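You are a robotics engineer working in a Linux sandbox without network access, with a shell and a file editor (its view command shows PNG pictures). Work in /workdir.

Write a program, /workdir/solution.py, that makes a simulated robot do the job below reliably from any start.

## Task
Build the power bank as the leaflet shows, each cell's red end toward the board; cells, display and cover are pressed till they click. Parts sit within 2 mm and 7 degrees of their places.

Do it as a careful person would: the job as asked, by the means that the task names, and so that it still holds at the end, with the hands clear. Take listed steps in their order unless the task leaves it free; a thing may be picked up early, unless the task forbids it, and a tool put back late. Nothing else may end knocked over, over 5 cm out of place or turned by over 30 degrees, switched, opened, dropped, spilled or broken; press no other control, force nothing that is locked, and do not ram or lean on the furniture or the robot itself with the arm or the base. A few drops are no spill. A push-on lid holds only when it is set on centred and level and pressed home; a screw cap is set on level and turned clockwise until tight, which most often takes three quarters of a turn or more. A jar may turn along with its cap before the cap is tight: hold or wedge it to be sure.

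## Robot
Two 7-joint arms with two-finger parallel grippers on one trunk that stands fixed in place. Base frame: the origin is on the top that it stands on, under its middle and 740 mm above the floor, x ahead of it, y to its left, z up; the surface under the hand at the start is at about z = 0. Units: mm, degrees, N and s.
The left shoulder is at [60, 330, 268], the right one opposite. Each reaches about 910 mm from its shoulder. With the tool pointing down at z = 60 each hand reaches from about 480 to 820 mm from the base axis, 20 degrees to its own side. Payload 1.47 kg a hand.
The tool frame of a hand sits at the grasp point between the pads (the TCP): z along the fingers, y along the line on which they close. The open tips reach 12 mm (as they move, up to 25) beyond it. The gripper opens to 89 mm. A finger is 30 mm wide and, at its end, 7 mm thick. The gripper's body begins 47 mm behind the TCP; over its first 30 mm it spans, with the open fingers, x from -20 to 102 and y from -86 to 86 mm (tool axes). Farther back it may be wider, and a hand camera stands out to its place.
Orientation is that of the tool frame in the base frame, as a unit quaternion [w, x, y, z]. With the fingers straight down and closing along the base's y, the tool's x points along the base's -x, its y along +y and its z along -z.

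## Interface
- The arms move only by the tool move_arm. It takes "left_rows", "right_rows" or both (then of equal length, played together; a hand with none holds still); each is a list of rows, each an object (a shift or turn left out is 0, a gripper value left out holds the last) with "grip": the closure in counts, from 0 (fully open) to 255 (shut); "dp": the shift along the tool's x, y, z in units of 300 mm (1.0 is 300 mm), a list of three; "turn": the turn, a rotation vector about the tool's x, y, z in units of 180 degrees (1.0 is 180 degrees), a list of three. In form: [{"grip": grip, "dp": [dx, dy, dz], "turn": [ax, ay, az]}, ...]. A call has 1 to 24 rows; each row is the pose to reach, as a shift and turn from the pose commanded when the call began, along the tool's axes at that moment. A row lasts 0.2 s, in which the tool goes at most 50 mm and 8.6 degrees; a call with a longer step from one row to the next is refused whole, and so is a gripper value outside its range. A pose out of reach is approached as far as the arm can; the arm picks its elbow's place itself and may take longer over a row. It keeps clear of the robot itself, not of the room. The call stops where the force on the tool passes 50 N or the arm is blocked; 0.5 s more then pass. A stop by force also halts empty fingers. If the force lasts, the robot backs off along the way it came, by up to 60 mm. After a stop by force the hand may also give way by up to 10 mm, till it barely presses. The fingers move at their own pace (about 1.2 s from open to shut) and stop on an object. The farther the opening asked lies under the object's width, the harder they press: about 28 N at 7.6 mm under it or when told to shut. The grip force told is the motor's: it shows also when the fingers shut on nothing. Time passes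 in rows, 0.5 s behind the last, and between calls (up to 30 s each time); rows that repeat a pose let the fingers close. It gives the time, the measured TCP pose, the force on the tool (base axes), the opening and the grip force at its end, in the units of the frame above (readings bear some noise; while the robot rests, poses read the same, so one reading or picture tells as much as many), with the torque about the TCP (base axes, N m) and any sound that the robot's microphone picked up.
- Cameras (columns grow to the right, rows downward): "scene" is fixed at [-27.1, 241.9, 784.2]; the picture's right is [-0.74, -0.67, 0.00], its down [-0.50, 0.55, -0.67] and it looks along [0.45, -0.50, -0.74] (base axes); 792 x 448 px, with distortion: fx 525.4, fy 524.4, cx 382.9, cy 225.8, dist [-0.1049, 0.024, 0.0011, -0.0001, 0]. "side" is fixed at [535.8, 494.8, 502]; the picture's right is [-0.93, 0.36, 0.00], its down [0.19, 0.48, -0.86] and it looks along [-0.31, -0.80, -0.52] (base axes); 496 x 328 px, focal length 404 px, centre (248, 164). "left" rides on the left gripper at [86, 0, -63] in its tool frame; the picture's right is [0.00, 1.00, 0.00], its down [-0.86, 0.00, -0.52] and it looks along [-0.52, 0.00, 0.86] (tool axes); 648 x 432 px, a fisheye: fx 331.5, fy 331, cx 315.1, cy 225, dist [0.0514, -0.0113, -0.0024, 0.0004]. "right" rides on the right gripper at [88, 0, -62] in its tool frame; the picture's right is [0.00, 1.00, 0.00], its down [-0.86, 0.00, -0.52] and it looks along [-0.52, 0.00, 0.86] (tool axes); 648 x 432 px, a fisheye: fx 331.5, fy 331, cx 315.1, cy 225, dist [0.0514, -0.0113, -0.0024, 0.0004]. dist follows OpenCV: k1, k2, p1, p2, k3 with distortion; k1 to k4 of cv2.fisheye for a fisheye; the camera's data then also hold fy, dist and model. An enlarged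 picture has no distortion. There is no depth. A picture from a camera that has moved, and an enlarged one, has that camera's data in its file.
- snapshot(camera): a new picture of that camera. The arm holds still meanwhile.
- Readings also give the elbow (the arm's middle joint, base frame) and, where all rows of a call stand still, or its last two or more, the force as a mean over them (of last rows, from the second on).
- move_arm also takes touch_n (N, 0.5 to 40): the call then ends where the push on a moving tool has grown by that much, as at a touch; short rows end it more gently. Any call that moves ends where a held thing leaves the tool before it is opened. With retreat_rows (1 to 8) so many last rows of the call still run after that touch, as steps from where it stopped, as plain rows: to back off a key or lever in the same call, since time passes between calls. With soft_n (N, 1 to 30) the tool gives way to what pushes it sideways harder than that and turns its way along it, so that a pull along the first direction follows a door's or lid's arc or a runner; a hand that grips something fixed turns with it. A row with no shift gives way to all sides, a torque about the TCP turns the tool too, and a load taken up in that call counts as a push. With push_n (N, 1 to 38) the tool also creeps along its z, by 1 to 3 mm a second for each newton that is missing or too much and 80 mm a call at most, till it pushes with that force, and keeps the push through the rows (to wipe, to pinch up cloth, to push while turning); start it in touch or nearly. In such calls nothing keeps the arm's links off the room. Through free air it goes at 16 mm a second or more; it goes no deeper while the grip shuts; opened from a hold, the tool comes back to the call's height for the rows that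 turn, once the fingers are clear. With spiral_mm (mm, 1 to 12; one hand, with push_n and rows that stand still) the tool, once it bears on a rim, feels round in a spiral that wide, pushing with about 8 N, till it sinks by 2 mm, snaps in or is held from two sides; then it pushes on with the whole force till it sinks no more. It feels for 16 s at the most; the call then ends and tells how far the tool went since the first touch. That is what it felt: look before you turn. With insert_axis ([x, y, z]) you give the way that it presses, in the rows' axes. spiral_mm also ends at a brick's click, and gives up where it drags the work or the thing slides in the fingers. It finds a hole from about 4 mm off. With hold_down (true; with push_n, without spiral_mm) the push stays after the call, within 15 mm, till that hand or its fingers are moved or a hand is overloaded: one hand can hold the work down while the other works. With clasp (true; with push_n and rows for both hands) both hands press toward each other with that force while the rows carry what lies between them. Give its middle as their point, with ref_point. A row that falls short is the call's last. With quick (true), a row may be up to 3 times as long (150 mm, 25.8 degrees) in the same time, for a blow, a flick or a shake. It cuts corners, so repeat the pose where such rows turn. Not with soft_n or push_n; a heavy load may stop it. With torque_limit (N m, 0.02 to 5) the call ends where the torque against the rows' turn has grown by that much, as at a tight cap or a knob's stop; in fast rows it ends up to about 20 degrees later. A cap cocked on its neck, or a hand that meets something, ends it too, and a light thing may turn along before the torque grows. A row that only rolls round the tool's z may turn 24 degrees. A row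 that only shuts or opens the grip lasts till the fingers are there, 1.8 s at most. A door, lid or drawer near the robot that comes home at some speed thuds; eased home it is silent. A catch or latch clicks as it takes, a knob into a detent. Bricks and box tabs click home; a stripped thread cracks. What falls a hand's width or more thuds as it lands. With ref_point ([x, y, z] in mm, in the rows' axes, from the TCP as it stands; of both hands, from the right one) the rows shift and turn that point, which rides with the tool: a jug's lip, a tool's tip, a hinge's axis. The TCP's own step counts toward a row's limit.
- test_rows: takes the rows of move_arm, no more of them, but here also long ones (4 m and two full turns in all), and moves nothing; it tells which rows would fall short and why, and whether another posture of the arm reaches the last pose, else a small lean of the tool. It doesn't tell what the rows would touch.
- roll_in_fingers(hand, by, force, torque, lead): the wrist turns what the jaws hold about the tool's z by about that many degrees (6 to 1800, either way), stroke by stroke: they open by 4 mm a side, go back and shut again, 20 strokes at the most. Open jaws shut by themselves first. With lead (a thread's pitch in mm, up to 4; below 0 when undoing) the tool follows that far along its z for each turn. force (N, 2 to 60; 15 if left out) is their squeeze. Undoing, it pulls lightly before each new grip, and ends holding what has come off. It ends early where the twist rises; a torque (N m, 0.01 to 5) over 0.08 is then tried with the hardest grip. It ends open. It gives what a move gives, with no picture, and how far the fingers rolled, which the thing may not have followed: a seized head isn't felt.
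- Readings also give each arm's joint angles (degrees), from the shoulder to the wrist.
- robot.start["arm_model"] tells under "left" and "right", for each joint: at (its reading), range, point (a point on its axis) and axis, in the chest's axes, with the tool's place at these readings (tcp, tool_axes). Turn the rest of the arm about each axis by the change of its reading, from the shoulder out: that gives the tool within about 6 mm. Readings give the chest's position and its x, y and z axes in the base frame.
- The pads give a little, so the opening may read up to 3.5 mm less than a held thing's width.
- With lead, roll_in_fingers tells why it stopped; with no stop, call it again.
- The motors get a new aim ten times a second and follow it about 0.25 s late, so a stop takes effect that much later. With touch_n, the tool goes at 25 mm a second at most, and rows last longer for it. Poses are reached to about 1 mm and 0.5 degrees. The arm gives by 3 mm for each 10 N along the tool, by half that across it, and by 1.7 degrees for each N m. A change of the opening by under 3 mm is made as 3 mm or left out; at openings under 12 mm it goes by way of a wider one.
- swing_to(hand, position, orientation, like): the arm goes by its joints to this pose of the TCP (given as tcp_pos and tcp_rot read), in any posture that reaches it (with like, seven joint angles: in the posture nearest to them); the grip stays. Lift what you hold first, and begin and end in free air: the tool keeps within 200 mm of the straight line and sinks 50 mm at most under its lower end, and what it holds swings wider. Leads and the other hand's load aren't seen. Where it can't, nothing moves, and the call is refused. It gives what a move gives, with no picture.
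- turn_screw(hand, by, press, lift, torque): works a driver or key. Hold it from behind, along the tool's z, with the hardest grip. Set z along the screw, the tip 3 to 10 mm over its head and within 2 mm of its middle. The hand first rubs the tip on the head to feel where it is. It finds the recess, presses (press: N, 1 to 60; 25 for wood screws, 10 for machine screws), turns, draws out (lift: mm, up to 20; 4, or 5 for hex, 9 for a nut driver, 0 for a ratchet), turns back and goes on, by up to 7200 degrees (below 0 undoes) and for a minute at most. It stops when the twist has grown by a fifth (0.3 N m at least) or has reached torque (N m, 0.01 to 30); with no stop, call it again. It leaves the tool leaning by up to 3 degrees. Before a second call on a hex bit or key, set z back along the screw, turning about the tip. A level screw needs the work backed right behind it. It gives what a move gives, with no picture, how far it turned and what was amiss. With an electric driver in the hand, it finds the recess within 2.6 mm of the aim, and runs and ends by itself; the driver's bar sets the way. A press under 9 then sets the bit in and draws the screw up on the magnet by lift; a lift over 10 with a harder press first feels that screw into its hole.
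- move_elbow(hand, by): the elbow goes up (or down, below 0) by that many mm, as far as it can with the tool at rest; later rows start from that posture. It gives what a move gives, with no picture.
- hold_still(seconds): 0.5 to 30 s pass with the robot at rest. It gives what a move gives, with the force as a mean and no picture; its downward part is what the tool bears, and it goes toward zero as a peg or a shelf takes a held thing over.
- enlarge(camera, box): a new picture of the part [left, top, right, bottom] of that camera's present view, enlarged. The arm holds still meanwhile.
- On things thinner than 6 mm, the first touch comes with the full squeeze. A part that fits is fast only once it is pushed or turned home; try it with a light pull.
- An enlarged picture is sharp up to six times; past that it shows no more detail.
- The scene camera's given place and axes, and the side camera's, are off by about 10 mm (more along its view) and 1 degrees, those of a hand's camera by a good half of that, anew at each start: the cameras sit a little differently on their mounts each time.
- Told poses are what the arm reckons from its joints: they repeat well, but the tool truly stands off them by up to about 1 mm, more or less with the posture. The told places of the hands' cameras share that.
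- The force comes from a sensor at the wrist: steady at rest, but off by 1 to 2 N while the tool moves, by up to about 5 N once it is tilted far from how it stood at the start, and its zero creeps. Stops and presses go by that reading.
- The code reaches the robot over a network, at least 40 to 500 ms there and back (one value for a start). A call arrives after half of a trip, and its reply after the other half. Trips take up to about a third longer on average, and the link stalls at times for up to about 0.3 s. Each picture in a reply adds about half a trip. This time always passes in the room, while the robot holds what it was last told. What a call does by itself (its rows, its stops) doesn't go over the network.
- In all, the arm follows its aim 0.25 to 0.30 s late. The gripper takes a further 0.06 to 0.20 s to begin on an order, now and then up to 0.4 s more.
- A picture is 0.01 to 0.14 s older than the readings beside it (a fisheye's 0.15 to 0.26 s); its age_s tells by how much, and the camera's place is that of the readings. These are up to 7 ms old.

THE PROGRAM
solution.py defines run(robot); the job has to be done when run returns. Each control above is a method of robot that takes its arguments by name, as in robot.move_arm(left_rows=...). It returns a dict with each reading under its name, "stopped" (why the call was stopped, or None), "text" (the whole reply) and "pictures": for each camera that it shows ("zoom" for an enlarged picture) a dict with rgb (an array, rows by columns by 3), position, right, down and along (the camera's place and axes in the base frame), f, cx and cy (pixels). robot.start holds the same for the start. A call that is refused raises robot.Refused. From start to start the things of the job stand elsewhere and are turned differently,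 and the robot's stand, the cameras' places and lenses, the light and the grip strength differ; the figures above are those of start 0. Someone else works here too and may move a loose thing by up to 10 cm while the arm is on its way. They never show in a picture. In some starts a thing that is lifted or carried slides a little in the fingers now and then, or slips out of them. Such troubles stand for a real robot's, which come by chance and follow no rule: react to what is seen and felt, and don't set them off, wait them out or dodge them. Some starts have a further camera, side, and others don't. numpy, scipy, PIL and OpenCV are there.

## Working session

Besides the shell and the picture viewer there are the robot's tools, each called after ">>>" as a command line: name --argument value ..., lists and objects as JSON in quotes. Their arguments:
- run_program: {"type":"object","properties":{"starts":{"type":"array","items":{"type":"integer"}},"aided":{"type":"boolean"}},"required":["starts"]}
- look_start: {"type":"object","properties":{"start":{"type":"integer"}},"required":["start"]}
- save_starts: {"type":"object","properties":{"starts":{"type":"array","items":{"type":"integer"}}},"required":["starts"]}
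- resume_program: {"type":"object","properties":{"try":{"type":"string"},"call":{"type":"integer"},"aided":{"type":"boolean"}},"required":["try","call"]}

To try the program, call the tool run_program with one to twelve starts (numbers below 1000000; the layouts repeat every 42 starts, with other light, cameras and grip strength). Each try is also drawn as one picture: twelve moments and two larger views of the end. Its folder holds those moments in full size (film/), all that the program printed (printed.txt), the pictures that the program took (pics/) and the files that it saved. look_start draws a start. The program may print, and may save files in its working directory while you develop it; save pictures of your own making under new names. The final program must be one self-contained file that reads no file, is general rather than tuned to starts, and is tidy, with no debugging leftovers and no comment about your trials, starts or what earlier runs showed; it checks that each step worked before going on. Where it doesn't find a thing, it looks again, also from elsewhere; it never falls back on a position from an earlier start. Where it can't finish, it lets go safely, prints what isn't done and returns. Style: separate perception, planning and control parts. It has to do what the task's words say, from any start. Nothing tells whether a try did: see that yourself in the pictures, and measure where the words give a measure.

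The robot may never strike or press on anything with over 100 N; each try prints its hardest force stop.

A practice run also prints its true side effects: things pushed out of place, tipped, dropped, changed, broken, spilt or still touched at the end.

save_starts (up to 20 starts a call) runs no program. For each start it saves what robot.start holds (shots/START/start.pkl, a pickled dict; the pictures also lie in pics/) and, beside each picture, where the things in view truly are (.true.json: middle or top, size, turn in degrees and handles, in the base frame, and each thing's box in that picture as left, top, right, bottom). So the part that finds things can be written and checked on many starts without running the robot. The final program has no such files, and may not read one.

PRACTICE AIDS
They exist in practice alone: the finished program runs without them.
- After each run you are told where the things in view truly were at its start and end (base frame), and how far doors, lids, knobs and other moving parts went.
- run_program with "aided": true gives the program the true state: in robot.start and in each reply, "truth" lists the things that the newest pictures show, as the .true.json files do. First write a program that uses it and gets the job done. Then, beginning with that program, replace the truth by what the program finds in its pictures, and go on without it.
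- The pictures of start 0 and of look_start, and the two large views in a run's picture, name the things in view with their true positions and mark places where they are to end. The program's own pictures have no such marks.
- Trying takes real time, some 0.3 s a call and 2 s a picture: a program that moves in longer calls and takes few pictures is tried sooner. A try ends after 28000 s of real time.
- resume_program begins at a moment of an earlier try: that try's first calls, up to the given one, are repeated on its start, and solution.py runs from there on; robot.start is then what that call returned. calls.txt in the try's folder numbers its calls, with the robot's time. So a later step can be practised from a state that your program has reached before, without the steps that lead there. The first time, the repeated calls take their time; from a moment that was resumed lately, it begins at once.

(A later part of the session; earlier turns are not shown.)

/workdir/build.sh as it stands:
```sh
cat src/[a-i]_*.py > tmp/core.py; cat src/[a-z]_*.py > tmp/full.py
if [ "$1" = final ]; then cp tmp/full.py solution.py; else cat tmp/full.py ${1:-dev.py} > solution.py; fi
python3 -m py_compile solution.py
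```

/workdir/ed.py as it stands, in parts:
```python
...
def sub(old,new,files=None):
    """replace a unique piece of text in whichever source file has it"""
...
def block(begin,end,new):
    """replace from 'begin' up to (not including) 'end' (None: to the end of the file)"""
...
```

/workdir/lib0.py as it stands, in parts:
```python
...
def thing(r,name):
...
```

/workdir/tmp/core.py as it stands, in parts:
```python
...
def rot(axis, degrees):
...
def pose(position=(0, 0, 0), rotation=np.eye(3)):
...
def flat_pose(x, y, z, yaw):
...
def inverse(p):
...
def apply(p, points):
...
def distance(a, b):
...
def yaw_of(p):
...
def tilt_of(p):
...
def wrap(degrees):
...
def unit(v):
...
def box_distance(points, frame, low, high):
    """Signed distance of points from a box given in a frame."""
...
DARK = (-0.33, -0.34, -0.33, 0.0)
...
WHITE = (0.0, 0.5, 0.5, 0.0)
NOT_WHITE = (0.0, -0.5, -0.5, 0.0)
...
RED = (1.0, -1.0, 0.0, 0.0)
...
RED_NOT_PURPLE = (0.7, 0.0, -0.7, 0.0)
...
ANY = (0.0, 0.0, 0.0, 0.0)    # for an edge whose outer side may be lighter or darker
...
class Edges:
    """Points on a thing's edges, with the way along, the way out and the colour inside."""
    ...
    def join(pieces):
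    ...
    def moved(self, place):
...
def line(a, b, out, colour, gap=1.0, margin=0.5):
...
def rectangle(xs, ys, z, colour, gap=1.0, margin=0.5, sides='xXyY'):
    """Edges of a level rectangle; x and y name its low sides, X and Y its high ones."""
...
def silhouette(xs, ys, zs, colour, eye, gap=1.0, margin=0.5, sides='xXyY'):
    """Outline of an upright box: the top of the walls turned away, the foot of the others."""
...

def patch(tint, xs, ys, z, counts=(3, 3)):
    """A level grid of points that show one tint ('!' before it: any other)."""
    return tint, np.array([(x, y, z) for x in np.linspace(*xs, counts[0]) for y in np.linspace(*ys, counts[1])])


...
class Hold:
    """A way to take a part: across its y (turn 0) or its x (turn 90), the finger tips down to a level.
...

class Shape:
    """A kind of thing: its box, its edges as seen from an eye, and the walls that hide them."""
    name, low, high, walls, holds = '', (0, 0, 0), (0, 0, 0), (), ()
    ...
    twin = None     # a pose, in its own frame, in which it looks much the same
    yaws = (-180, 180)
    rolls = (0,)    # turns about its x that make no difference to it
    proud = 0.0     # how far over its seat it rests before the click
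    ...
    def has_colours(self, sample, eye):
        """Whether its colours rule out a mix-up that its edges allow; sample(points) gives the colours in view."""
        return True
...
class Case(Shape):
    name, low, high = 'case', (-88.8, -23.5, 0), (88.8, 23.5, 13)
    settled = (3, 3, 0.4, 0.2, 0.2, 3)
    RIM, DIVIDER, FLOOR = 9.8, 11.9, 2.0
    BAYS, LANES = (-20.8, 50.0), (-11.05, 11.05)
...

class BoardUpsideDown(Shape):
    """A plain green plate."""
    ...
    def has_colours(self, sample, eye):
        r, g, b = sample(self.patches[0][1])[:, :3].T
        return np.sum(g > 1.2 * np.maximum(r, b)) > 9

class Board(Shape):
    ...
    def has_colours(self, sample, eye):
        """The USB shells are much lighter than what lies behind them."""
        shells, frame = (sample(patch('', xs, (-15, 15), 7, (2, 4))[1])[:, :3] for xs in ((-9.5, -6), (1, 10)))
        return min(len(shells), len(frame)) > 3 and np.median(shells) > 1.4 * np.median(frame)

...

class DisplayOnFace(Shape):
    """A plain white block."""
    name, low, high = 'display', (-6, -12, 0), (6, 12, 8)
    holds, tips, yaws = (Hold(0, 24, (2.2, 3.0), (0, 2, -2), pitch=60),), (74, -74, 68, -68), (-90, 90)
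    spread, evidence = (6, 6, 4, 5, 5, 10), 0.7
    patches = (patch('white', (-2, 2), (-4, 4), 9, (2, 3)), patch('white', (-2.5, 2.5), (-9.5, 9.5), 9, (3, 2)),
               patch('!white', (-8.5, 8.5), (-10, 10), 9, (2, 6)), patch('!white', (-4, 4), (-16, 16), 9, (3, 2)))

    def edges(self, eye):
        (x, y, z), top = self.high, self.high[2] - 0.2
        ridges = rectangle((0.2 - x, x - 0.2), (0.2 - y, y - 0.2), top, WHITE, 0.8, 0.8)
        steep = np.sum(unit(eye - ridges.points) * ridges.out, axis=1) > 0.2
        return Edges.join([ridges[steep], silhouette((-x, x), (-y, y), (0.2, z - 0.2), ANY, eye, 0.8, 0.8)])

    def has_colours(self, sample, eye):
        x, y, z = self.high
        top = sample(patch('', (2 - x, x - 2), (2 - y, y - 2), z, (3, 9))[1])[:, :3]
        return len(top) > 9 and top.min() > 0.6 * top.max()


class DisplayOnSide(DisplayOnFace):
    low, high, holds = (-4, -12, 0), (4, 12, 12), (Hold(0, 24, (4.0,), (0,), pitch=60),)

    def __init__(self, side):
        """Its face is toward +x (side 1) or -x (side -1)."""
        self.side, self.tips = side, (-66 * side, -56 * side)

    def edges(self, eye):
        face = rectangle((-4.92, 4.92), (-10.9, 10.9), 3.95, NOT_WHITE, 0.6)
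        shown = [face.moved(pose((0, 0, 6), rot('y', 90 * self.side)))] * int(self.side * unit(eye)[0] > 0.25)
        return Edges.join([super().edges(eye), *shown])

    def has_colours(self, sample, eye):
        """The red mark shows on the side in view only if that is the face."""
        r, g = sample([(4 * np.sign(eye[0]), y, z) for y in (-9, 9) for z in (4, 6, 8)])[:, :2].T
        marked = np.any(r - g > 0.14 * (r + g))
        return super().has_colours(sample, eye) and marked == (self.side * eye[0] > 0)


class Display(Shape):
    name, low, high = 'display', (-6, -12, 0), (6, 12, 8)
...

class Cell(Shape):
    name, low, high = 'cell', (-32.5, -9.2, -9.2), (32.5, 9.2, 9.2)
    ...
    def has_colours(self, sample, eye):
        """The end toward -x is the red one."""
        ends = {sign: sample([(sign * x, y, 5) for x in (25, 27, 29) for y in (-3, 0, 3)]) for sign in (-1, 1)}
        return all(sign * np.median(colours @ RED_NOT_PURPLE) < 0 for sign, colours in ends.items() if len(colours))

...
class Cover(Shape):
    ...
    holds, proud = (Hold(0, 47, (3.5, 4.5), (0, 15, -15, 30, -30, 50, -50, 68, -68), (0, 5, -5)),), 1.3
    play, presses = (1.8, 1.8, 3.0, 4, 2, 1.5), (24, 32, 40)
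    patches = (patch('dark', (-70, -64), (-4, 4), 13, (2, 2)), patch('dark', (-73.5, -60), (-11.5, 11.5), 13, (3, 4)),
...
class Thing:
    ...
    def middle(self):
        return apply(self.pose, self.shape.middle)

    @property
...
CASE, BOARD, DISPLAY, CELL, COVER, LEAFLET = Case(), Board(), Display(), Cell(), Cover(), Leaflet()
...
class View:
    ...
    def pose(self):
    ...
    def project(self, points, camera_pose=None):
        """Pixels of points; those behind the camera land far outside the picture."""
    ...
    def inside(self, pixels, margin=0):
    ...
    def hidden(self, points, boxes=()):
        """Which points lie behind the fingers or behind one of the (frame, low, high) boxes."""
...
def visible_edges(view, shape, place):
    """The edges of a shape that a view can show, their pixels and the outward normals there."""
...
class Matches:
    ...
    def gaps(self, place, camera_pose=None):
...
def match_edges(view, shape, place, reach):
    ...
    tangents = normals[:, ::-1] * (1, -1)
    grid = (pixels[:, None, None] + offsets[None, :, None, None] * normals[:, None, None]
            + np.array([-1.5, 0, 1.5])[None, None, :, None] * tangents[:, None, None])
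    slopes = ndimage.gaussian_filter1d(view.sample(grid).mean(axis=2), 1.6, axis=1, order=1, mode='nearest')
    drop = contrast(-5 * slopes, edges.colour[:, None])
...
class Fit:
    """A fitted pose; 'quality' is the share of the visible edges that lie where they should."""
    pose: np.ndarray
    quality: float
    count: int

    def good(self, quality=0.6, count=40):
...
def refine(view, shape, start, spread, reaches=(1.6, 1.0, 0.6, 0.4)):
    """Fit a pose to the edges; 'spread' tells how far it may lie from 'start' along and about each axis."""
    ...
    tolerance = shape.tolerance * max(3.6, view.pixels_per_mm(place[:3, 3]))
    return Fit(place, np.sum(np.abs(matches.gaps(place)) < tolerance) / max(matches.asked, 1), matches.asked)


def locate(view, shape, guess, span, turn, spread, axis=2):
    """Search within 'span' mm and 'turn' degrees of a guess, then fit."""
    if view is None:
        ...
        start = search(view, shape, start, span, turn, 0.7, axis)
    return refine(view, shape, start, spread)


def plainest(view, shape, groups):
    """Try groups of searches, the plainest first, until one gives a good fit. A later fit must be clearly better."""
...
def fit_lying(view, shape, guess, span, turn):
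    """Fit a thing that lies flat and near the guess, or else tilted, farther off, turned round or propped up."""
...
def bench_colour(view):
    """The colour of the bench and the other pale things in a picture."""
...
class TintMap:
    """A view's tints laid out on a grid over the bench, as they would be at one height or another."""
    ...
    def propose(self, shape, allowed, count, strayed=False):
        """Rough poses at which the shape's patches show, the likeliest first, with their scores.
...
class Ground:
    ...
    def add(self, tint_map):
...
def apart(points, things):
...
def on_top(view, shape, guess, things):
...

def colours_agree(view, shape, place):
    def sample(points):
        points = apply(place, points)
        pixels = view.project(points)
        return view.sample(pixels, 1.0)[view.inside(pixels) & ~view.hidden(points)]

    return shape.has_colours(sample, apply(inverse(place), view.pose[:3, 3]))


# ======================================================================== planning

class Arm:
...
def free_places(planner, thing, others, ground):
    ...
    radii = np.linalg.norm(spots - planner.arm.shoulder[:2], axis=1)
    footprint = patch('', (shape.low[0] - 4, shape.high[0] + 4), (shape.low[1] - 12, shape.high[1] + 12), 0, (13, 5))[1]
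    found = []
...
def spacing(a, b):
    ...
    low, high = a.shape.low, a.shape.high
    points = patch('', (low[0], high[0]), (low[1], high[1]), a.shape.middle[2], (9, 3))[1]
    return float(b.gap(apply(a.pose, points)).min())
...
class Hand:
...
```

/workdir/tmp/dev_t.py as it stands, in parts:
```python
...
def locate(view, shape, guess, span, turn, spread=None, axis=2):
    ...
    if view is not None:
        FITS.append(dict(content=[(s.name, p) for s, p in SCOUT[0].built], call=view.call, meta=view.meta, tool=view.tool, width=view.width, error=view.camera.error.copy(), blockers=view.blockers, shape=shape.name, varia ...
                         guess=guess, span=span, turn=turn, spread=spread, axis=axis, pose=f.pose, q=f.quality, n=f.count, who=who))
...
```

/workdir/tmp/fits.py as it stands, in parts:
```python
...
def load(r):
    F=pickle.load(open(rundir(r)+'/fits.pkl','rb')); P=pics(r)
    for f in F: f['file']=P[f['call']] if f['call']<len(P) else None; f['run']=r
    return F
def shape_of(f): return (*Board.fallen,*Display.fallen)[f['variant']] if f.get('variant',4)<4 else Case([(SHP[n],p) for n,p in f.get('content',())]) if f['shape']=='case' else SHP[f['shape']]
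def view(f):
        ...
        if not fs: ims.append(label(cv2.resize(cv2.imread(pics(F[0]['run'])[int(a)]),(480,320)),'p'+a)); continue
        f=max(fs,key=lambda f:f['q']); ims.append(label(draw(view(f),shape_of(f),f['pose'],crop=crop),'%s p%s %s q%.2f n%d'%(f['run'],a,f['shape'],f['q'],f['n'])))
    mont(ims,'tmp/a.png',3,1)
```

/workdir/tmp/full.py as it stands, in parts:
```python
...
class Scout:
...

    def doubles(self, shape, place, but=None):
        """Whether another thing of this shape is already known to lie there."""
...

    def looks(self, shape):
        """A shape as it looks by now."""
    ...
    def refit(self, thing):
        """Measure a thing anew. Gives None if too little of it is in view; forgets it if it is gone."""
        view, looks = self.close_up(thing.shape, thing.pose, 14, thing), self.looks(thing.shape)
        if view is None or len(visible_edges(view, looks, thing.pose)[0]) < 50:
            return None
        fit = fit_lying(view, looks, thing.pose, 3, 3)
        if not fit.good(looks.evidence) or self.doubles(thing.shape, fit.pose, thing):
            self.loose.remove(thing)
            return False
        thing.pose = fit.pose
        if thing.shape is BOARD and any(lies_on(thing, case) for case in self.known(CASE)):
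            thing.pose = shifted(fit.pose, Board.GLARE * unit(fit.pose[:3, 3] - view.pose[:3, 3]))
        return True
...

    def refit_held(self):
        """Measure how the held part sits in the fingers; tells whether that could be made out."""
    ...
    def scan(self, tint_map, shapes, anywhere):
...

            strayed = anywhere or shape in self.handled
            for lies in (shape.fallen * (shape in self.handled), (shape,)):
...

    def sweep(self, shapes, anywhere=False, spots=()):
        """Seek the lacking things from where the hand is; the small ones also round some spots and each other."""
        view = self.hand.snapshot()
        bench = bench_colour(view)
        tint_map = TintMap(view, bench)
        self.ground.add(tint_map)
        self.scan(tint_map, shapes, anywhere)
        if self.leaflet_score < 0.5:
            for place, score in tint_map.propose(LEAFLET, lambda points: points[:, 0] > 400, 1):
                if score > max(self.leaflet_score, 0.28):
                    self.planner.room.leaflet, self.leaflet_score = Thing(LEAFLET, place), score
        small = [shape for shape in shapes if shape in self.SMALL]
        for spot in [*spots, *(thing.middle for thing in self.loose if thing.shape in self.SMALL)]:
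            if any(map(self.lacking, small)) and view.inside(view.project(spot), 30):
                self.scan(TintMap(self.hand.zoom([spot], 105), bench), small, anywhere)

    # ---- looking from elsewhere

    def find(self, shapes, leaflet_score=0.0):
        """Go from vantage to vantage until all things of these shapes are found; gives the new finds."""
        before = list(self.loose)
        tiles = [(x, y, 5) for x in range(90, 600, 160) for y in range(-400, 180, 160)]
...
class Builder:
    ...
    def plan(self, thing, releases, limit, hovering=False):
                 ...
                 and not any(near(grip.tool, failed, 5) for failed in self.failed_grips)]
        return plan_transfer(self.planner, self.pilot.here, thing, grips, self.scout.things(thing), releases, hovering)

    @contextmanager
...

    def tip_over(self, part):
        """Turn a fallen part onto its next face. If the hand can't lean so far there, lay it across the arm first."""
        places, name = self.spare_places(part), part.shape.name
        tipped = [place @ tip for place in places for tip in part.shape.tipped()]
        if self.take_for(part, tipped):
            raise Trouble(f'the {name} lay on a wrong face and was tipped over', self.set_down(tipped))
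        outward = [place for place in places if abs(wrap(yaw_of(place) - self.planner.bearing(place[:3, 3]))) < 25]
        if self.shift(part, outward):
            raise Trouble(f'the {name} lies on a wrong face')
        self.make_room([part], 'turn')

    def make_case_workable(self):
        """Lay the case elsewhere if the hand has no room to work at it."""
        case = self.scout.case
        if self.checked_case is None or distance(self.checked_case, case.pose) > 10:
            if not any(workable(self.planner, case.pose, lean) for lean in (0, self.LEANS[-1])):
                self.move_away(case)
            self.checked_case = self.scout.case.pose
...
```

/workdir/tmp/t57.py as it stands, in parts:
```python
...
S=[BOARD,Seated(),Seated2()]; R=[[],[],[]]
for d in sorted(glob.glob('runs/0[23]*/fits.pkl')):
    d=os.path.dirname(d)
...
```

```bash
cd /workdir && cat > tmp/e61.py <<'EOF'
from ed import *
# ---- colours are part of every fit
sub('''    return refine(view, shape, start, spread)


def plainest''','''    fit = refine(view, shape, start, spread)
    if fit.quality > 0.4 and not colours_agree(view, shape, fit.pose):
        fit.quality = 0.4
    return fit


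def plainest''')
block('''

def colours_agree(view, shape, place):''',None,'')
sub('''def locate(view, shape, guess, span, turn, spread, axis=2):
    """Search within 'span' mm and 'turn' degrees of a guess, then fit."""''','''def colours_agree(view, shape, place):
    def sample(points):
        points = apply(place, points)
        pixels = view.project(points)
        return view.sample(pixels, 1.0)[view.inside(pixels) & ~view.hidden(points), :3]

    return shape.has_colours(sample, apply(inverse(place), view.pose[:3, 3]))


def locate(view, shape, guess, span, turn, spread, axis=2):
    """Search within 'span' mm and 'turn' degrees of a guess, then fit. With wrong colours no fit is a good one."""''')
sub('''        """Whether its colours rule out a mix-up that its edges allow; sample(points) gives the colours in view."""''',
    '''        """Whether the colours in view, which sample(points) gives, may be its own."""''')
sub('''        r, g, b = sample(self.patches[0][1])[:, :3].T
        return np.sum(g > 1.2 * np.maximum(r, b)) > 9''','''        r, g, b = sample(self.patches[0][1]).T
        return np.sum(g > 1.2 * np.maximum(r, b)) >= 0.6 * len(g)''')
sub('''        shells, frame = (sample(patch('', xs, (-15, 15), 7, (2, 4))[1])[:, :3] for xs in ((-9.5, -6), (1, 10)))
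        return min(len(shells), len(frame)) > 3 and np.median(shells) > 1.4 * np.median(frame)''',
'''        shells, frame = (sample(grid(xs, (-15, 15), 7, (2, 4))) for xs in ((-9.5, -6), (1, 10)))
        return min(len(shells), len(frame)) < 4 or np.median(shells) > 1.4 * np.median(frame)''')
sub('''def patch(tint, xs, ys, z, counts=(3, 3)):
    """A level grid of points that show one tint ('!' before it: any other)."""
    return tint, np.array([(x, y, z) for x in np.linspace(*xs, counts[0]) for y in np.linspace(*ys, counts[1])])
''','''def grid(xs, ys, z, counts):
    return np.array([(x, y, z) for x in np.linspace(*xs, counts[0]) for y in np.linspace(*ys, counts[1])])


def patch(tint, xs, ys, z, counts=(3, 3)):
    """A level grid of points that show one tint ('!' before it: any other)."""
    return tint, grid(xs, ys, z, counts)


def reddish(colours):
    r, g, b = colours.T
    return (r - g > 0.12 * (r + g)) & (r > b)
''')
sub('''    footprint = patch('', (shape.low[0] - 4, shape.high[0] + 4), (shape.low[1] - 12, shape.high[1] + 12), 0, (13, 5))[1]''',
    '''    footprint = grid((shape.low[0] - 4, shape.high[0] + 4), (shape.low[1] - 12, shape.high[1] + 12), 0, (13, 5))''')
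sub('''    points = patch('', (low[0], high[0]), (low[1], high[1]), a.shape.middle[2], (9, 3))[1]''',
    '''    points = grid((low[0], high[0]), (low[1], high[1]), a.shape.middle[2], (9, 3))''')
sub('''    grid = (pixels[:, None, None] + offsets[None, :, None, None] * normals[:, None, None]
            + np.array([-1.5, 0, 1.5])[None, None, :, None] * tangents[:, None, None])
    slopes = ndimage.gaussian_filter1d(view.sample(grid).mean''','''    strips = (pixels[:, None, None] + offsets[None, :, None, None] * normals[:, None, None]
              + np.array([-1.5, 0, 1.5])[None, None, :, None] * tangents[:, None, None])
    slopes = ndimage.gaussian_filter1d(view.sample(strips).mean''')
sub('''        return all(sign * np.median(colours @ RED_NOT_PURPLE) < 0 for sign, colours in ends.items() if len(colours))''',
    '''        return all(sign * np.median(colours @ (1, 0, -1)) < 0 for sign, colours in ends.items() if len(colours))''')

# ---- the display, in all its ways of lying
sub('''class Shape:
''','''def cramped_holds(x, y, z):
    """Ways to take a small block that reaches so far from its frame, for where the fingers have little room."""
    return tuple(Hold(turn, 2 * half, (z - 5, z - 3.5), tuple(length * np.array((0, 0.4, -0.4, 0.8, -0.8))),
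                      pitch=50, cost=23) for turn, half, length in ((0, y, x), (90, x, y)))


class Shape:
''')
sub('''    yaws = (-180, 180)
    rolls''','''    yaws, vagueness = (-180, 180), 12    # the turns in which it is sought, and how far off that may leave them
    rolls''')
sub('''    settled = (3, 3, 0.4, 0.2, 0.2, 3)
''','''    settled, vagueness = (3, 3, 0.4, 0.2, 0.2, 3), 4
''')
sub('''    play, presses = (1.8, 1.8, 3.0, 4, 2, 1.5), (24, 32, 40)''','''    play, presses, vagueness = (1.8, 1.8, 3.0, 4, 2, 1.5), (24, 32, 40), 4''')
block('''class DisplayOnFace(Shape):''','''class Cell(Shape):''','''class DisplayOnFace(Shape):
    """A plain white block."""
    name, low, high = 'display', (-6, -12, 0), (6, 12, 8)
    holds = (Hold(0, 24, (2.2, 3.0), (0, 2, -2), pitch=60), *cramped_holds(*high))
    spread, evidence, tips, yaws = (6, 6, 4, 5, 5, 10), 0.7, (74, -74, 68, -68), (-90, 90)
    patches = (patch('white', (-2, 2), (-4, 4), 9, (2, 3)), patch('white', (-2.5, 2.5), (-9.5, 9.5), 9, (3, 2)),
               patch('!white', (-8.5, 8.5), (-10, 10), 9, (2, 6)), patch('!white', (-4, 4), (-16, 16), 9, (3, 2)))

    def edges(self, eye):
        (x, y, z), top = self.high, self.high[2] - 0.2
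        ridges = rectangle((0.2 - x, x - 0.2), (0.2 - y, y - 0.2), top, WHITE, 0.8, 0.8)
        steep = np.sum(unit(eye - ridges.points) * ridges.out, axis=1) > 0.2
        return Edges.join([ridges[steep], silhouette((-x, x), (-y, y), (0.2, z - 0.2), ANY, eye, 0.8, 0.8)])

    def has_colours(self, sample, eye):
        x, y, z = self.high
        top = sample(grid((2 - x, x - 2), (2 - y, y - 2), z, (3, 9)))
        return len(top) == 0 or top.min() > 0.6 * top.max()


class DisplayOnEdge(DisplayOnFace):
    """It stands on a long side or on an end, with its face toward +x (side 1) or -x (side -1)."""

    def __init__(self, side, width, height):
        self.low, self.high = (-4, -width / 2, 0), (4, width / 2, height)
        self.holds = (Hold(0, width, (height - 8,), (0,), pitch=60), *cramped_holds(*self.high))
        self.side, self.tips = side, (-66 * side, -56 * side)
        self.vagueness = 90 if height > width else Shape.vagueness

    def edges(self, eye):
        _, y, z = self.high
        face = rectangle((1.1 - z / 2, z / 2 - 1.1), (1.1 - y, y - 1.1), 3.95, NOT_WHITE, 0.6)
        shown = [face.moved(pose(self.middle, rot('y', 90 * self.side)))] * int(self.side * unit(eye)[0] > 0.25)
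        uprights = [line((x, sign * y, 0), (x, sign * y, z), (x / 4, sign, 0), ANY, 0.8, 1.5)
                    for x in (-4, 4) for sign in (-1, 1) if (x * (eye[0] - x) > 0) != (sign * eye[1] > y)]
        return Edges.join([super().edges(eye), *shown, *uprights])

    def has_colours(self, sample, eye):
        """The red mark shows on the side in view only if that is the face."""
        _, y, z = self.high
        marked = reddish(sample([(4 * np.sign(eye[0]), *spot) for spot in itertools.product((3 - y, y - 3), (3, z - 3))]))
        return super().has_colours(sample, eye) and marked.any() == (self.side * eye[0] > 0)


class Display(Shape):
    name, low, high = 'display', (-6, -12, 0), (6, 12, 8)
    fallen = (DisplayOnFace(), *(DisplayOnEdge(side, *size) for size in ((24, 12), (12, 24)) for side in (-1, 1)))
    holds = (Hold(0, 24, (3.0,), (0,)), Hold(90, 12, (3.0,), (0,), cost=10), *cramped_holds(*high))
    proud, level, drop, presses, twin = 1.2, 7.0, 3.0, (14, 22, 30), flat_pose(0, 18, 0, 180)
    patches = (patch('red', (-2.5, 2.5), (9, 9), 8, (3, 1)), patch('dark', (-2.5, 2.5), (-8, 3), 8, (2, 4)),
               patch('!red', (-4, 4), (15, 18), 6, (3, 2)), patch('!red', (-9, 9), (6, 12), 6, (2, 2)))
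    ground = (patch('!dark', (-7, 7), (-9, 5), 6, (2, 4)), patch('!dark', (-3, 3), (-13, -13), 6, (3, 1)))

    def edges(self, eye):
        return Edges.join([rectangle((-5, 5), (6.9, 10.95), 7.95, RED, 0.5),
                           rectangle((-4.92, 4.92), (-10.9, 6.95), 7.95, DARK, 0.6, 0.5, 'xXy'),
                           silhouette((-6.03, 6.03), (-12, 12), (0.6, 7.65), ANY, eye, 0.8, 0.8)])

    def has_colours(self, sample, eye):
        """The mark is red, and the rest of the face is grey."""
        mark, rest = (sample(grid((-3, 3), ys, 8, (3, 4))) for ys in ((8.3, 9.5), (-9, 4)))
        grey = np.ptp(rest, axis=1) < 0.25 * rest.max(axis=1) + 10
        return reddish(mark).sum() >= 0.6 * len(mark) and grey.sum() >= 0.7 * len(rest)


''')

# ---- finger tips in the case's bays
sub('''class BoardUpsideDown(Shape):''','''class HollowCase(Case):
    """The case for finger tips that reach into its bays. Its walls and ribs count thicker than they are."""

    def gap(self, points):
        def from_box(*box):
            return box_distance(points, np.eye(4), *box)

        solid = np.minimum(super().gap(points), from_box((-88.8, -29.5, 0), (88.8, 29.5, self.RIM)))
        bays = [-from_box((x - 32.3, -20.8, self.FLOOR), (x + 32.3, 20.8, 99)) for x in self.BAYS]
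        ribs = [from_box((x + dx - 3.3, -2.6, 0), (x + dx + 3.3, 2.6, 11)) for x in self.BAYS for dx in (-23.9, 23.9)]
        return np.min([np.max([solid, *bays], axis=0), *ribs], axis=0)


class BoardUpsideDown(Shape):''')
sub('''        return plan_transfer(self.planner, self.pilot.here, thing, grips, self.scout.things(thing), releases, hovering)
''','''        others = self.scout.things(thing)
        plan = plan_transfer(self.planner, self.pilot.here, thing, grips, others, releases, hovering)
        if plan is None and thing.shape is not CASE and lies_on(thing, self.scout.case):
            others = [Thing(HollowCase(), other.pose) if other.shape is CASE else other for other in others]
            plan = plan_transfer(self.planner, self.pilot.here, thing, grips, others, releases, hovering)
        return plan
''')
sub('''        return apply(self.pose, self.shape.middle)
''','''        return apply(self.pose, self.shape.middle)
''')

# ---- the search
block('''    def doubles(self, shape, place, but=None):''','''    def looks(self, shape):''','''    def is_taken(self, shape, place, but=None):
        """Whether a thing can't lie there, since another one does."""
        middle = apply(place, shape.middle)
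        return any(distance(thing.pose, place) < 12 if thing.shape is shape
                   else CASE not in (shape, thing.shape) and thing.gap(middle) < 0 for thing in self.things(but))

''')
block('''        view, looks = self.close_up(thing.shape, thing.pose, 14, thing), self.looks(thing.shape)''','''        thing.pose = fit.pose
        if thing.shape is BOARD''','''        view, looks = self.close_up(thing.shape, thing.pose, 14, thing), self.looks(thing.shape)
        if view is None or len(visible_edges(view, looks, thing.pose)[0]) < 50:
            return None
        fit = fit_lying(view, looks, thing.pose, 3, 3)
        if not fit.good(looks.evidence) and fit.good(0.45) and fit.shown < 0.6:
            return None
        if not fit.good(looks.evidence) or self.is_taken(thing.shape, fit.pose, thing):
            self.loose.remove(thing)
            return False
''')
block('''            strayed = anywhere or shape in self.handled''','''    def sweep(self, shapes, anywhere=False, spots=()):''','''            strayed, fallen = anywhere or shape in self.handled, shape.fallen * (shape in self.handled)
            for sought in (shape, *fallen[:1]):
                count = self.lacking(shape) and self.lacking(shape) + 2 + 2 * strayed
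                for guess, _ in tint_map.propose(sought, allowed, count, strayed) if count else ():
                    if self.lacking(shape) and apart(guess[None, :3, 3], self.known(shape))[0]:
                        self.examine((shape, *fallen), on_top(view, sought, guess, self.things()) if on_things else guess)

    def examine(self, lies, guess):
        """Count a thing as found if a close-up bears out one of these shapes."""
        view, fitter = self.close_up(lies[0], guess, 18), fit_lying if self.hand.camera.calibrated else fit_roughly
        fits = {shape: fitter(view, self.looks(shape), guess, 8, shape.vagueness) for shape in lies}
        for shape, fit in sorted(fits.items(), key=lambda entry: -entry[1].quality):
            new = not self.is_taken(shape, fit.pose) and all(distance(fit.pose, place) > 15 for place in self.mirages)
            if new and fit.good(shape.evidence + tilt_of(fit.pose) / 200) and fit.shown > 0.5:
                self.loose.append(Thing(shape, fit.pose))
                return

''')
block('''    def sweep(self, shapes, anywhere=False, spots=()):''','''    # ---- looking from elsewhere''','''    def sweep(self, shapes, anywhere=False, spots=()):
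        """Seek the lacking things from where the hand is; the small ones also round some spots and each other."""
        view, small = self.hand.snapshot(), [shape for shape in shapes if shape in self.SMALL]
        bench = bench_colour(view)

        def scan_round(points):
            for point in points:
                if any(map(self.lacking, small)) and view.inside(view.project(point), 30):
                    self.scan(TintMap(self.hand.zoom([point], 105), bench), small, anywhere)

        tint_map = TintMap(view, bench)
        self.ground.add(tint_map)
        scan_round(spots)
        self.scan(tint_map, shapes, anywhere)
        if self.leaflet_score < 0.5:
            for place, score in tint_map.propose(LEAFLET, lambda points: points[:, 0] > 400, 1):
                if score > max(self.leaflet_score, 0.28):
                    self.planner.room.leaflet, self.leaflet_score = Thing(LEAFLET, place), score
        scan_round([thing.middle for thing in self.known(*self.SMALL)])

''')
sub('''    """A fitted pose; 'quality' is the share of the visible edges that lie where they should."""
    pose: np.ndarray
    quality: float
    count: int
''','''    """A fitted pose. 'count' edge points are in view, the share 'shown' of all; 'quality' is the share that fit."""
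    pose: np.ndarray
    quality: float
    count: int
    shown: float = 0.0
''')
sub('''    return Fit(place, np.sum(np.abs(matches.gaps(place)) < tolerance) / max(matches.asked, 1), matches.asked)''',
'''    return Fit(place, np.sum(np.abs(matches.gaps(place)) < tolerance) / max(matches.asked, 1), matches.asked,
               matches.asked / len(shape.edges(apply(inverse(place), view.pose[:3, 3]))))''')

# ---- tipping over
block('''    def tip_over(self, part):''','''    def make_case_workable(self):''','''    def tip_over(self, part):
        """Turn a fallen part onto its next face. If the hand can't lean so far there, first lay it where it can."""
        def tipped(places):
            return [place @ tip for place in places for tip in part.shape.tipped()]

        def handy(place):
            return self.plan(Thing(part.shape, place), lambda load: set_down_poses(load, tipped([place]), 1.2), np.inf)

        places, name = self.spare_places(part), part.shape.name
        if self.take_for(part, tipped(places)):
            raise Trouble(f'the {name} lay on a wrong face and was tipped over', self.set_down(tipped(places)))
        outward = [place for place in places if abs(wrap(yaw_of(place) - self.planner.bearing(place[:3, 3]))) < 25]
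        if self.shift(part, list(itertools.islice(filter(handy, outward[::4][:20]), 5))):
            raise Trouble(f'the {name} lies on a wrong face')
        self.make_room([part], 'turn')

''')
sub("variant=(*Board.fallen, *Display.fallen, shape).index(shape),","variant2=(*Board.fallen, *Display.fallen, shape).index(shape),")
EOF
PYTHONPATH=. python3 tmp/e61.py && sh build.sh && awk 'length>120 {print FILENAME": "FNR}' src/*.py
python3 - <<'EOF'
s=open('/workdir/tmp/fits.py').read()
s=s.replace("def shape_of(f): return (*Board.fallen,*Display.fallen)[f['variant']] if f.get('variant',4)<4 else","def shape_of(f): return (*Board.fallen,*Display.fallen)[f.get('variant2',f.get('variant'))] if f.get('variant',4)<4 or f.get('variant2',6)<6 else")
open('/workdir/tmp/fits.py','w').write(s)
EOF
cat > tmp/colchk.py <<'EOF'
import sys; sys.path.insert(0,'.'); sys.path.insert(0,'tmp')
from fits import *
from collections import Counter
tot,bad=Counter(),[]
for d in sorted(glob.glob('runs/0[23]*')):
    if not os.path.exists(d+'/fits.pkl') or int(d[5:8])<int(sys.argv[1]): continue
    try: F=load(d)
    except Exception as e: continue
    best={}
    for f in F:
        if f['shape'] in('case','cover') or f['file'] is None: continue
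        k=(f['call'],f['shape'])
        if f['n']>=40 and f['q']>best.get(k,{'q':0.5})['q']: best[k]=f
    for f in best.values():
        try: v=view(f); sh=shape_of(f)
        except Exception as e: continue
        ok=colours_agree(v,sh,f['pose']); shown=f['n']/len(sh.edges(apply(inverse(f['pose']),v.pose[:3,3])))
        key=(f['who'],type(sh).__name__); tot[key+(bool(ok),)]+=1
        if (not ok and f['who'] in('refit','refit_held')) or (f['who']=='examine' and f['q']>0.85 and (not ok or shown<0.5)): print(d[5:],f['call'],*key,'q%.2f n%d'%(f['q'],f['n']),ok,'%.2f'%shown,flush=True)
for k in sorted(tot): print(k,tot[k])
EOF
OMP_NUM_THREADS=1 timeout 570 python3 tmp/colchk.py 30
```

```text
src/b_parts.py: 337
src/j_task.py: 120
030_start10 41 refit_held Cell q0.75 n207 False 1.00
030_start10 43 refit_held Cell q0.74 n207 False 1.00
030_start12 49 refit Cell q1.00 n207 False 1.00
030_start12 50 refit_held Cell q0.69 n207 False 1.00
030_start12 52 refit_held Cell q0.76 n207 False 1.00
030_start12 54 refit Cell q0.98 n197 False 0.95
030_start15 87 refit_held Cell q0.67 n207 False 1.00
030_start15 89 refit_held Cell q0.65 n207 False 1.00
030_start18 47 refit_held Cell q0.68 n207 False 1.00
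030_start18 49 refit_held Cell q0.73 n207 False 1.00
030_start3 37 refit_held Cell q0.72 n207 False 1.00
030_start3 39 refit_held Cell q0.72 n207 False 1.00
030_start3 44 refit_held Cell q0.68 n207 False 1.00
030_start3 46 refit_held Cell q0.74 n207 False 1.00
030_start3 58 refit_held Cell q0.61 n207 False 1.00
030_start3 60 refit_held Cell q0.68 n207 False 1.00
032_start2 56 refit Display q1.00 n76 False 0.36
032_start2 57 refit_held Display q0.86 n76 False 0.36
033_start0 47 refit Cell q0.99 n207 False 1.00
033_start0 48 refit_held Cell q0.71 n207 False 1.00
033_start0 50 refit_held Cell q0.76 n207 False 1.00
033_start0 52 refit Cell q0.97 n196 False 0.95
034_start20 34 examine DisplayOnEdge q0.98 n104 False 0.81
034_start20 37 refit_held DisplayOnEdge q0.61 n104 False 0.81
034_start23 31 examine DisplayOnEdge q0.98 n112 False 0.82
034_start23 34 refit_held DisplayOnEdge q0.80 n76 False 0.76
034_start23 135 refit_held DisplayOnEdge q0.76 n76 False 1.00
035_start0 48 refit Cell q1.00 n207 False 1.00
035_start0 49 refit_held Cell q0.75 n207 False 1.00
035_start0 51 refit_held Cell q0.72 n207 False 1.00
035_start0 54 refit Cell q1.00 n196 False 0.95
035_start0 60 refit_held Cell q0.70 n207 False 1.00
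035_start0 62 refit_held Cell q0.67 n207 False 1.00
035_start19 57 refit_held Cell q0.65 n207 False 1.00
035_start19 59 refit_held Cell q0.68 n207 False 1.00
035_start20 57 refit_held Cell q0.64 n207 False 1.00
035_start20 59 refit_held Cell q0.66 n207 False 1.00
035_start24 53 refit Cell q0.92 n207 False 1.00
035_start24 54 refit_held Cell q0.74 n207 False 1.00
035_start24 56 refit_held Cell q0.73 n207 False 1.00
035_start24 59 refit Cell q0.95 n199 False 0.96
035_start25 42 refit_held Cell q0.78 n207 False 1.00
035_start25 44 refit_held Cell q0.78 n207 False 1.00
035_start25 48 refit Cell q1.00 n207 False 1.00
035_start25 49 refit_held Cell q0.73 n207 False 1.00
035_start25 51 refit_held Cell q0.74 n207 False 1.00
035_start25 54 refit Cell q0.93 n207 False 1.00
035_start25 67 refit_held Cell q0.61 n207 False 1.00
035_start25 69 refit_held Cell q0.64 n207 False 1.00
035_start27 37 refit_held Cell q0.72 n207 False 1.00
035_start27 39 refit_held Cell q0.74 n207 False 1.00
035_start27 58 refit_held Cell q0.55 n207 False 1.00
035_start27 60 refit_held Cell q0.65 n207 False 1.00
036_start0 37 refit Cell q0.99 n207 False 1.00
036_start0 43 refit_held Cell q0.74 n207 False 1.00
036_start0 45 refit_held Cell q0.72 n207 False 1.00
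036_start0 48 refit Cell q1.00 n196 False 0.95
036_start16 53 refit Cell q1.00 n207 False 1.00
036_start16 54 refit_held Cell q0.77 n207 False 1.00
036_start16 56 refit_held Cell q0.81 n207 False 1.00
036_start16 59 refit Cell q0.97 n192 False 0.93
036_start17 52 refit Cell q0.99 n207 False 1.00
036_start17 53 refit_held Cell q0.70 n207 False 1.00
036_start17 58 refit Cell q0.97 n181 False 0.87
036_start17 70 refit_held Cell q0.66 n207 False 1.00
036_start17 72 refit_held Cell q0.64 n207 False 1.00
036_start25 42 refit_held Cell q0.77 n207 False 1.00
036_start25 44 refit_held Cell q0.79 n207 False 1.00
036_start25 48 refit Cell q1.00 n207 False 1.00
036_start25 49 refit_held Cell q0.72 n207 False 1.00
036_start25 51 refit_held Cell q0.73 n207 False 1.00
036_start29 41 refit_held Cell q0.71 n207 False 1.00
036_start29 43 refit_held Cell q0.74 n207 False 1.00
036_start44 46 refit_held Cell q0.75 n207 False 1.00
036_start44 48 refit_held Cell q0.75 n207 False 1.00
036_start6 86 refit Cell q0.92 n207 False 1.00
036_start6 87 refit_held Cell q0.70 n207 False 1.00
036_start6 89 refit_held Cell q0.72 n207 False 1.00
036_start6 94 refit_held Cell q0.62 n207 False 1.00
036_start6 96 refit_held Cell q0.70 n207 False 1.00
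037_start45 72 refit_held DisplayOnEdge q0.76 n208 False 0.90
037_start45 138 examine DisplayOnFace q0.93 n40 False 0.35
037_start45 201 refit_held Cell q0.73 n207 False 1.00
037_start45 203 refit_held Cell q0.72 n207 False 1.00
037_start45 208 refit_held Cell q0.74 n207 False 1.00
037_start45 210 refit_held Cell q0.74 n207 False 1.00
037_start45 222 refit_held Cell q0.67 n207 False 1.00
037_start45 224 refit_held Cell q0.68 n207 False 1.00
037_start46 25 examine BoardUpsideDown q0.89 n122 False 1.00
037_start46 26 examine BoardUpsideDown q0.90 n122 False 1.00
037_start46 37 examine Board q0.96 n107 True 0.42
037_start47 72 refit DisplayOnEdge q0.53 n76 False 0.76
037_start47 83 examine DisplayOnFace q1.00 n86 False 1.00
037_start47 115 refit Cell q0.99 n207 False 1.00
037_start47 116 refit_held Cell q0.70 n207 False 1.00
037_start47 118 refit_held Cell q0.74 n207 False 1.00
037_start47 121 refit Cell q0.96 n191 False 0.92
037_start47 123 refit_held Cell q0.67 n207 False 1.00
037_start47 125 refit_held Cell q0.67 n207 False 1.00
037_start47 129 refit Cell q0.73 n207 False 1.00
037_start47 130 refit_held Cell q0.71 n207 False 1.00
037_start47 131 refit Cell q0.94 n207 False 1.00
037_start47 133 refit_held Cell q0.61 n207 False 1.00
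037_start47 135 refit_held Cell q0.65 n207 False 1.00
038_start46 34 examine BoardUpsideDown q0.87 n122 False 1.00
038_start46 51 examine BoardUpsideDown q0.91 n122 False 1.00
038_start46 99 refit_held DisplayOnFace q0.90 n86 False 1.00
038_start48 27 examine BoardUpsideDown q0.86 n122 False 1.00
038_start48 37 examine BoardUpsideDown q0.89 n122 False 1.00
038_start48 207 refit_held DisplayOnEdge q0.98 n95 False 0.74
038_start48 258 refit_held DisplayOnEdge q0.81 n104 False 0.81
038_start48 262 refit DisplayOnEdge q0.96 n76 False 0.76
038_start48 282 refit_held DisplayOnEdge q0.86 n104 False 0.81
038_start48 306 refit_held DisplayOnEdge q0.72 n104 False 0.81
038_start48 314 refit_held DisplayOnEdge q0.82 n95 False 0.74
038_start48 322 refit_held DisplayOnEdge q0.82 n104 False 0.81
038_start48 330 refit_held DisplayOnEdge q0.78 n208 False 0.90
038_start49 36 examine BoardUpsideDown q0.96 n122 False 1.00
038_start49 45 examine BoardUpsideDown q0.96 n122 False 1.00
038_start49 46 examine BoardUpsideDown q0.96 n122 False 1.00
038_start49 52 examine BoardUpsideDown q0.94 n122 False 1.00
038_start49 53 examine BoardUpsideDown q0.95 n122 False 1.00
038_start49 70 refit DisplayOnEdge q0.57 n99 False 0.77
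038_start49 148 refit_held Cell q0.72 n207 False 1.00
038_start49 150 refit_held Cell q0.73 n207 False 1.00
038_start49 156 refit_held Cell q0.68 n207 False 1.00
038_start49 158 refit_held Cell q0.74 n207 False 1.00
038_start49 162 refit Cell q0.99 n207 False 1.00
038_start49 163 refit_held Cell q0.74 n207 False 1.00
038_start49 165 refit_held Cell q0.77 n207 False 1.00
038_start49 168 refit Cell q0.94 n197 False 0.95
038_start50 270 refit_held DisplayOnEdge q0.84 n76 False 0.76
038_start50 333 refit_held DisplayOnEdge q0.95 n76 False 1.00
038_start50 369 examine DisplayOnEdge q0.95 n40 False 0.29
038_start50 371 examine DisplayOnEdge q0.95 n40 False 0.29
038_start50 398 refit Display q0.84 n80 False 0.38
038_start50 429 examine DisplayOnFace q0.96 n45 False 0.39
038_start50 472 examine DisplayOnEdge q0.95 n40 False 0.29
038_start52 21 examine Display q0.88 n43 True 0.20
038_start52 79 refit_held DisplayOnFace q0.91 n86 False 1.00
038_start52 81 examine DisplayOnEdge q1.00 n84 False 0.78
038_start52 93 refit_held DisplayOnEdge q0.66 n76 False 0.76
038_start52 222 examine DisplayOnFace q0.93 n127 False 1.00
038_start52 223 examine DisplayOnFace q0.91 n127 False 1.00
038_start9 35 examine BoardUpsideDown q0.85 n122 False 1.00
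038_start9 118 refit DisplayOnEdge q0.65 n104 False 0.81
038_start9 155 examine DisplayOnFace q0.96 n114 False 1.00
038_start9 169 examine DisplayOnEdge q0.96 n57 True 0.42
039_start45 59 refit_held Cell q0.71 n207 False 1.00
039_start45 61 refit_held Cell q0.71 n207 False 1.00
039_start45 66 refit_held Cell q0.67 n207 False 1.00
039_start45 68 refit_held Cell q0.76 n207 False 1.00
039_start45 80 refit_held Cell q0.65 n207 False 1.00
039_start45 82 refit_held Cell q0.69 n207 False 1.00
039_start46 40 refit_held Cell q0.74 n207 False 1.00
039_start46 42 refit_held Cell q0.74 n207 False 1.00
039_start47 39 refit_held Cell q0.71 n207 False 1.00
039_start47 41 refit_held Cell q0.76 n207 False 1.00
039_start47 45 refit Cell q0.99 n207 False 1.00
039_start47 46 refit_held Cell q0.69 n207 False 1.00
039_start47 48 refit_held Cell q0.73 n207 False 1.00
039_start47 53 refit_held Cell q0.70 n207 False 1.00
039_start47 55 refit_held Cell q0.68 n207 False 1.00
039_start47 59 refit Cell q0.75 n207 False 1.00
039_start47 60 refit_held Cell q0.67 n207 False 1.00
039_start47 61 refit Cell q0.99 n207 False 1.00
039_start47 63 refit_held Cell q0.60 n207 False 1.00
039_start47 65 refit_held Cell q0.68 n207 False 1.00
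039_start49 32 refit Display q0.75 n212 False 1.00
039_start49 33 refit_held Display q0.67 n212 False 1.00
039_start49 35 refit_held Display q0.66 n212 False 1.00
039_start49 38 refit Display q0.72 n212 False 1.00
039_start49 40 refit Display q0.63 n169 False 0.80
039_start49 56 refit Cell q0.99 n207 False 1.00
039_start49 57 refit_held Cell q0.74 n207 False 1.00
039_start49 59 refit_held Cell q0.78 n207 False 1.00
039_start49 62 refit Cell q0.94 n198 False 0.96
039_start51 73 refit_held Cell q0.79 n207 False 1.00
039_start51 75 refit_held Cell q0.75 n207 False 1.00
039_start54 49 refit_held Cell q0.71 n207 False 1.00
039_start54 51 refit_held Cell q0.76 n207 False 1.00
('examine', 'Board', True) 72
('examine', 'BoardUpsideDown', False) 51
('examine', 'Cell', False) 1
('examine', 'Cell', True) 162
('examine', 'Display', False) 1
('examine', 'Display', True) 64
('examine', 'DisplayOnEdge', False) 14
('examine', 'DisplayOnEdge', True) 37
('examine', 'DisplayOnFace', False) 9
('examine', 'DisplayOnFace', True) 12
('fit_lying', 'Board', False) 1
('fit_lying', 'Board', True) 31
('fit_lying', 'BoardUpsideDown', False) 29
('fit_lying', 'Cell', True) 17
('fit_lying', 'Display', False) 30
('fit_lying', 'Display', True) 38
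('fit_lying', 'DisplayOnEdge', False) 67
('fit_lying', 'DisplayOnEdge', True) 66
('fit_lying', 'DisplayOnFace', False) 19
('fit_lying', 'DisplayOnFace', True) 30
('pictures', 'Board', False) 2
('pictures', 'Display', False) 21
('refit', 'Board', True) 169
('refit', 'Cell', False) 29
('refit', 'Cell', True) 413
('refit', 'Display', False) 5
('refit', 'Display', True) 159
('refit', 'DisplayOnEdge', False) 4
('refit', 'DisplayOnEdge', True) 72
('refit', 'DisplayOnFace', True) 9
('refit_held', 'Board', True) 109
('refit_held', 'Cell', False) 97
('refit_held', 'Cell', True) 201
('refit_held', 'Display', False) 3
('refit_held', 'Display', True) 78
('refit_held', 'DisplayOnEdge', False) 14
('refit_held', 'DisplayOnEdge', True) 11
('refit_held', 'DisplayOnFace', False) 2
('refit_held', 'DisplayOnFace', True) 2
('scan', 'Board', True) 10
('scan', 'Cell', True) 44
('scan', 'Display', False) 4
('scan', 'Display', True) 13
```

```bash
cd /workdir && cat > tmp/e62.py <<'EOF'
from ed import *
block('''        ends = {sign: sample([(sign * x, y, 5)''','''    def edges(self, eye):
        bearing''','''        arc = np.arctan2(eye[2], eye[1]) + np.radians((-35, -15, 15, 35))
        ends = [sample([(sign * x, 9 * np.cos(angle), 9 * np.sin(angle)) for x in (24.5, 26.5) for angle in arc])
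                @ (1, 0, -1) for sign in (-1, 1)]
        return min(map(len, ends)) < 2 or np.median(ends[0]) > np.median(ends[1])

''')
sub('''        marked = reddish(sample([(4 * np.sign(eye[0]), *spot) for spot in itertools.product((3 - y, y - 3), (3, z - 3))]))
        return super().has_colours(sample, eye) and marked.any() == (self.side * eye[0] > 0)
''','''        ends = sample(list(itertools.product([4 * np.sign(eye[0])], (3 - y, y - 3), (3, z - 3))))
        unclear = len(ends) < 4 or abs(unit(eye)[0]) < 0.15
        return super().has_colours(sample, eye) and (unclear or reddish(ends).any() == (self.side * eye[0] > 0))
''')
sub('''                        self.examine((shape, *fallen), on_top(view, sought, guess, self.things()) if on_things else guess)
''','''                        guess = on_top(view, sought, guess, self.things()) if on_things else guess
                        self.examine((shape, *fallen), guess)
''')
EOF
PYTHONPATH=. python3 tmp/e62.py && sh build.sh && awk 'length>120 {print FILENAME": "FNR}' src/*.py
OMP_NUM_THREADS=1 timeout 570 python3 tmp/colchk.py 30 | grep -v "BoardUpsideDown\|^('fit_lying\|^('pictures\|^('scan"
```

```text
032_start2 56 refit Display q1.00 n76 False 0.36
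032_start2 57 refit_held Display q0.86 n76 False 0.36
034_start20 34 examine DisplayOnEdge q0.98 n104 False 0.81
034_start20 37 refit_held DisplayOnEdge q0.61 n104 False 0.81
034_start23 31 examine DisplayOnEdge q0.98 n112 False 0.82
034_start23 34 refit_held DisplayOnEdge q0.80 n76 False 0.76
037_start45 72 refit_held DisplayOnEdge q0.76 n208 False 0.90
037_start45 138 examine DisplayOnFace q0.93 n40 False 0.35
037_start46 37 examine Board q0.96 n107 True 0.42
037_start47 72 refit DisplayOnEdge q0.53 n76 False 0.76
037_start47 83 examine DisplayOnFace q1.00 n86 False 1.00
038_start46 99 refit_held DisplayOnFace q0.90 n86 False 1.00
038_start48 207 refit_held DisplayOnEdge q0.98 n95 False 0.74
038_start48 258 refit_held DisplayOnEdge q0.81 n104 False 0.81
038_start48 282 refit_held DisplayOnEdge q0.86 n104 False 0.81
038_start48 306 refit_held DisplayOnEdge q0.72 n104 False 0.81
038_start48 314 refit_held DisplayOnEdge q0.82 n95 False 0.74
038_start48 322 refit_held DisplayOnEdge q0.82 n104 False 0.81
038_start48 330 refit_held DisplayOnEdge q0.78 n208 False 0.90
038_start49 70 refit DisplayOnEdge q0.57 n99 False 0.77
038_start50 270 refit_held DisplayOnEdge q0.84 n76 False 0.76
038_start50 369 examine DisplayOnEdge q0.95 n40 False 0.29
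038_start50 371 examine DisplayOnEdge q0.95 n40 False 0.29
038_start50 398 refit Display q0.84 n80 False 0.38
038_start50 429 examine DisplayOnFace q0.96 n45 False 0.39
038_start50 472 examine DisplayOnEdge q0.95 n40 False 0.29
038_start52 21 examine Display q0.88 n43 True 0.20
038_start52 79 refit_held DisplayOnFace q0.91 n86 False 1.00
038_start52 81 examine DisplayOnEdge q1.00 n84 False 0.78
038_start52 93 refit_held DisplayOnEdge q0.66 n76 False 0.76
038_start52 222 examine DisplayOnFace q0.93 n127 False 1.00
038_start52 223 examine DisplayOnFace q0.91 n127 False 1.00
038_start9 118 refit DisplayOnEdge q0.65 n104 False 0.81
038_start9 155 examine DisplayOnFace q0.96 n114 False 1.00
038_start9 169 examine DisplayOnEdge q0.96 n57 True 0.42
039_start49 32 refit Display q0.75 n212 False 1.00
039_start49 33 refit_held Display q0.67 n212 False 1.00
039_start49 35 refit_held Display q0.66 n212 False 1.00
039_start49 38 refit Display q0.72 n212 False 1.00
039_start49 40 refit Display q0.63 n169 False 0.80
('examine', 'Board', True) 72
('examine', 'Cell', True) 163
('examine', 'Display', False) 1
('examine', 'Display', True) 64
('examine', 'DisplayOnEdge', False) 10
('examine', 'DisplayOnEdge', True) 41
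('examine', 'DisplayOnFace', False) 9
('examine', 'DisplayOnFace', True) 12
('refit', 'Board', True) 169
('refit', 'Cell', True) 442
('refit', 'Display', False) 5
('refit', 'Display', True) 159
('refit', 'DisplayOnEdge', False) 3
('refit', 'DisplayOnEdge', True) 73
('refit', 'DisplayOnFace', True) 9
('refit_held', 'Board', True) 109
('refit_held', 'Cell', True) 298
('refit_held', 'Display', False) 3
('refit_held', 'Display', True) 78
('refit_held', 'DisplayOnEdge', False) 12
('refit_held', 'DisplayOnEdge', True) 13
('refit_held', 'DisplayOnFace', False) 2
('refit_held', 'DisplayOnFace', True) 2
```

```bash
cd /workdir && python3 tmp/fits.py 032_start2 56 034_start20 34 034_start23 31 037_start47 83 038_start52 81 222 038_start9 155 038_start48 207 038_start46 99 && python3 -c "
import cv2; a=cv2.imread('tmp/a.png'); cv2.imwrite('tmp/a.png',cv2.resize(a,None,fx=0.75,fy=0.75,interpolation=cv2.INTER_AREA))"
```

```text
(no output)
```

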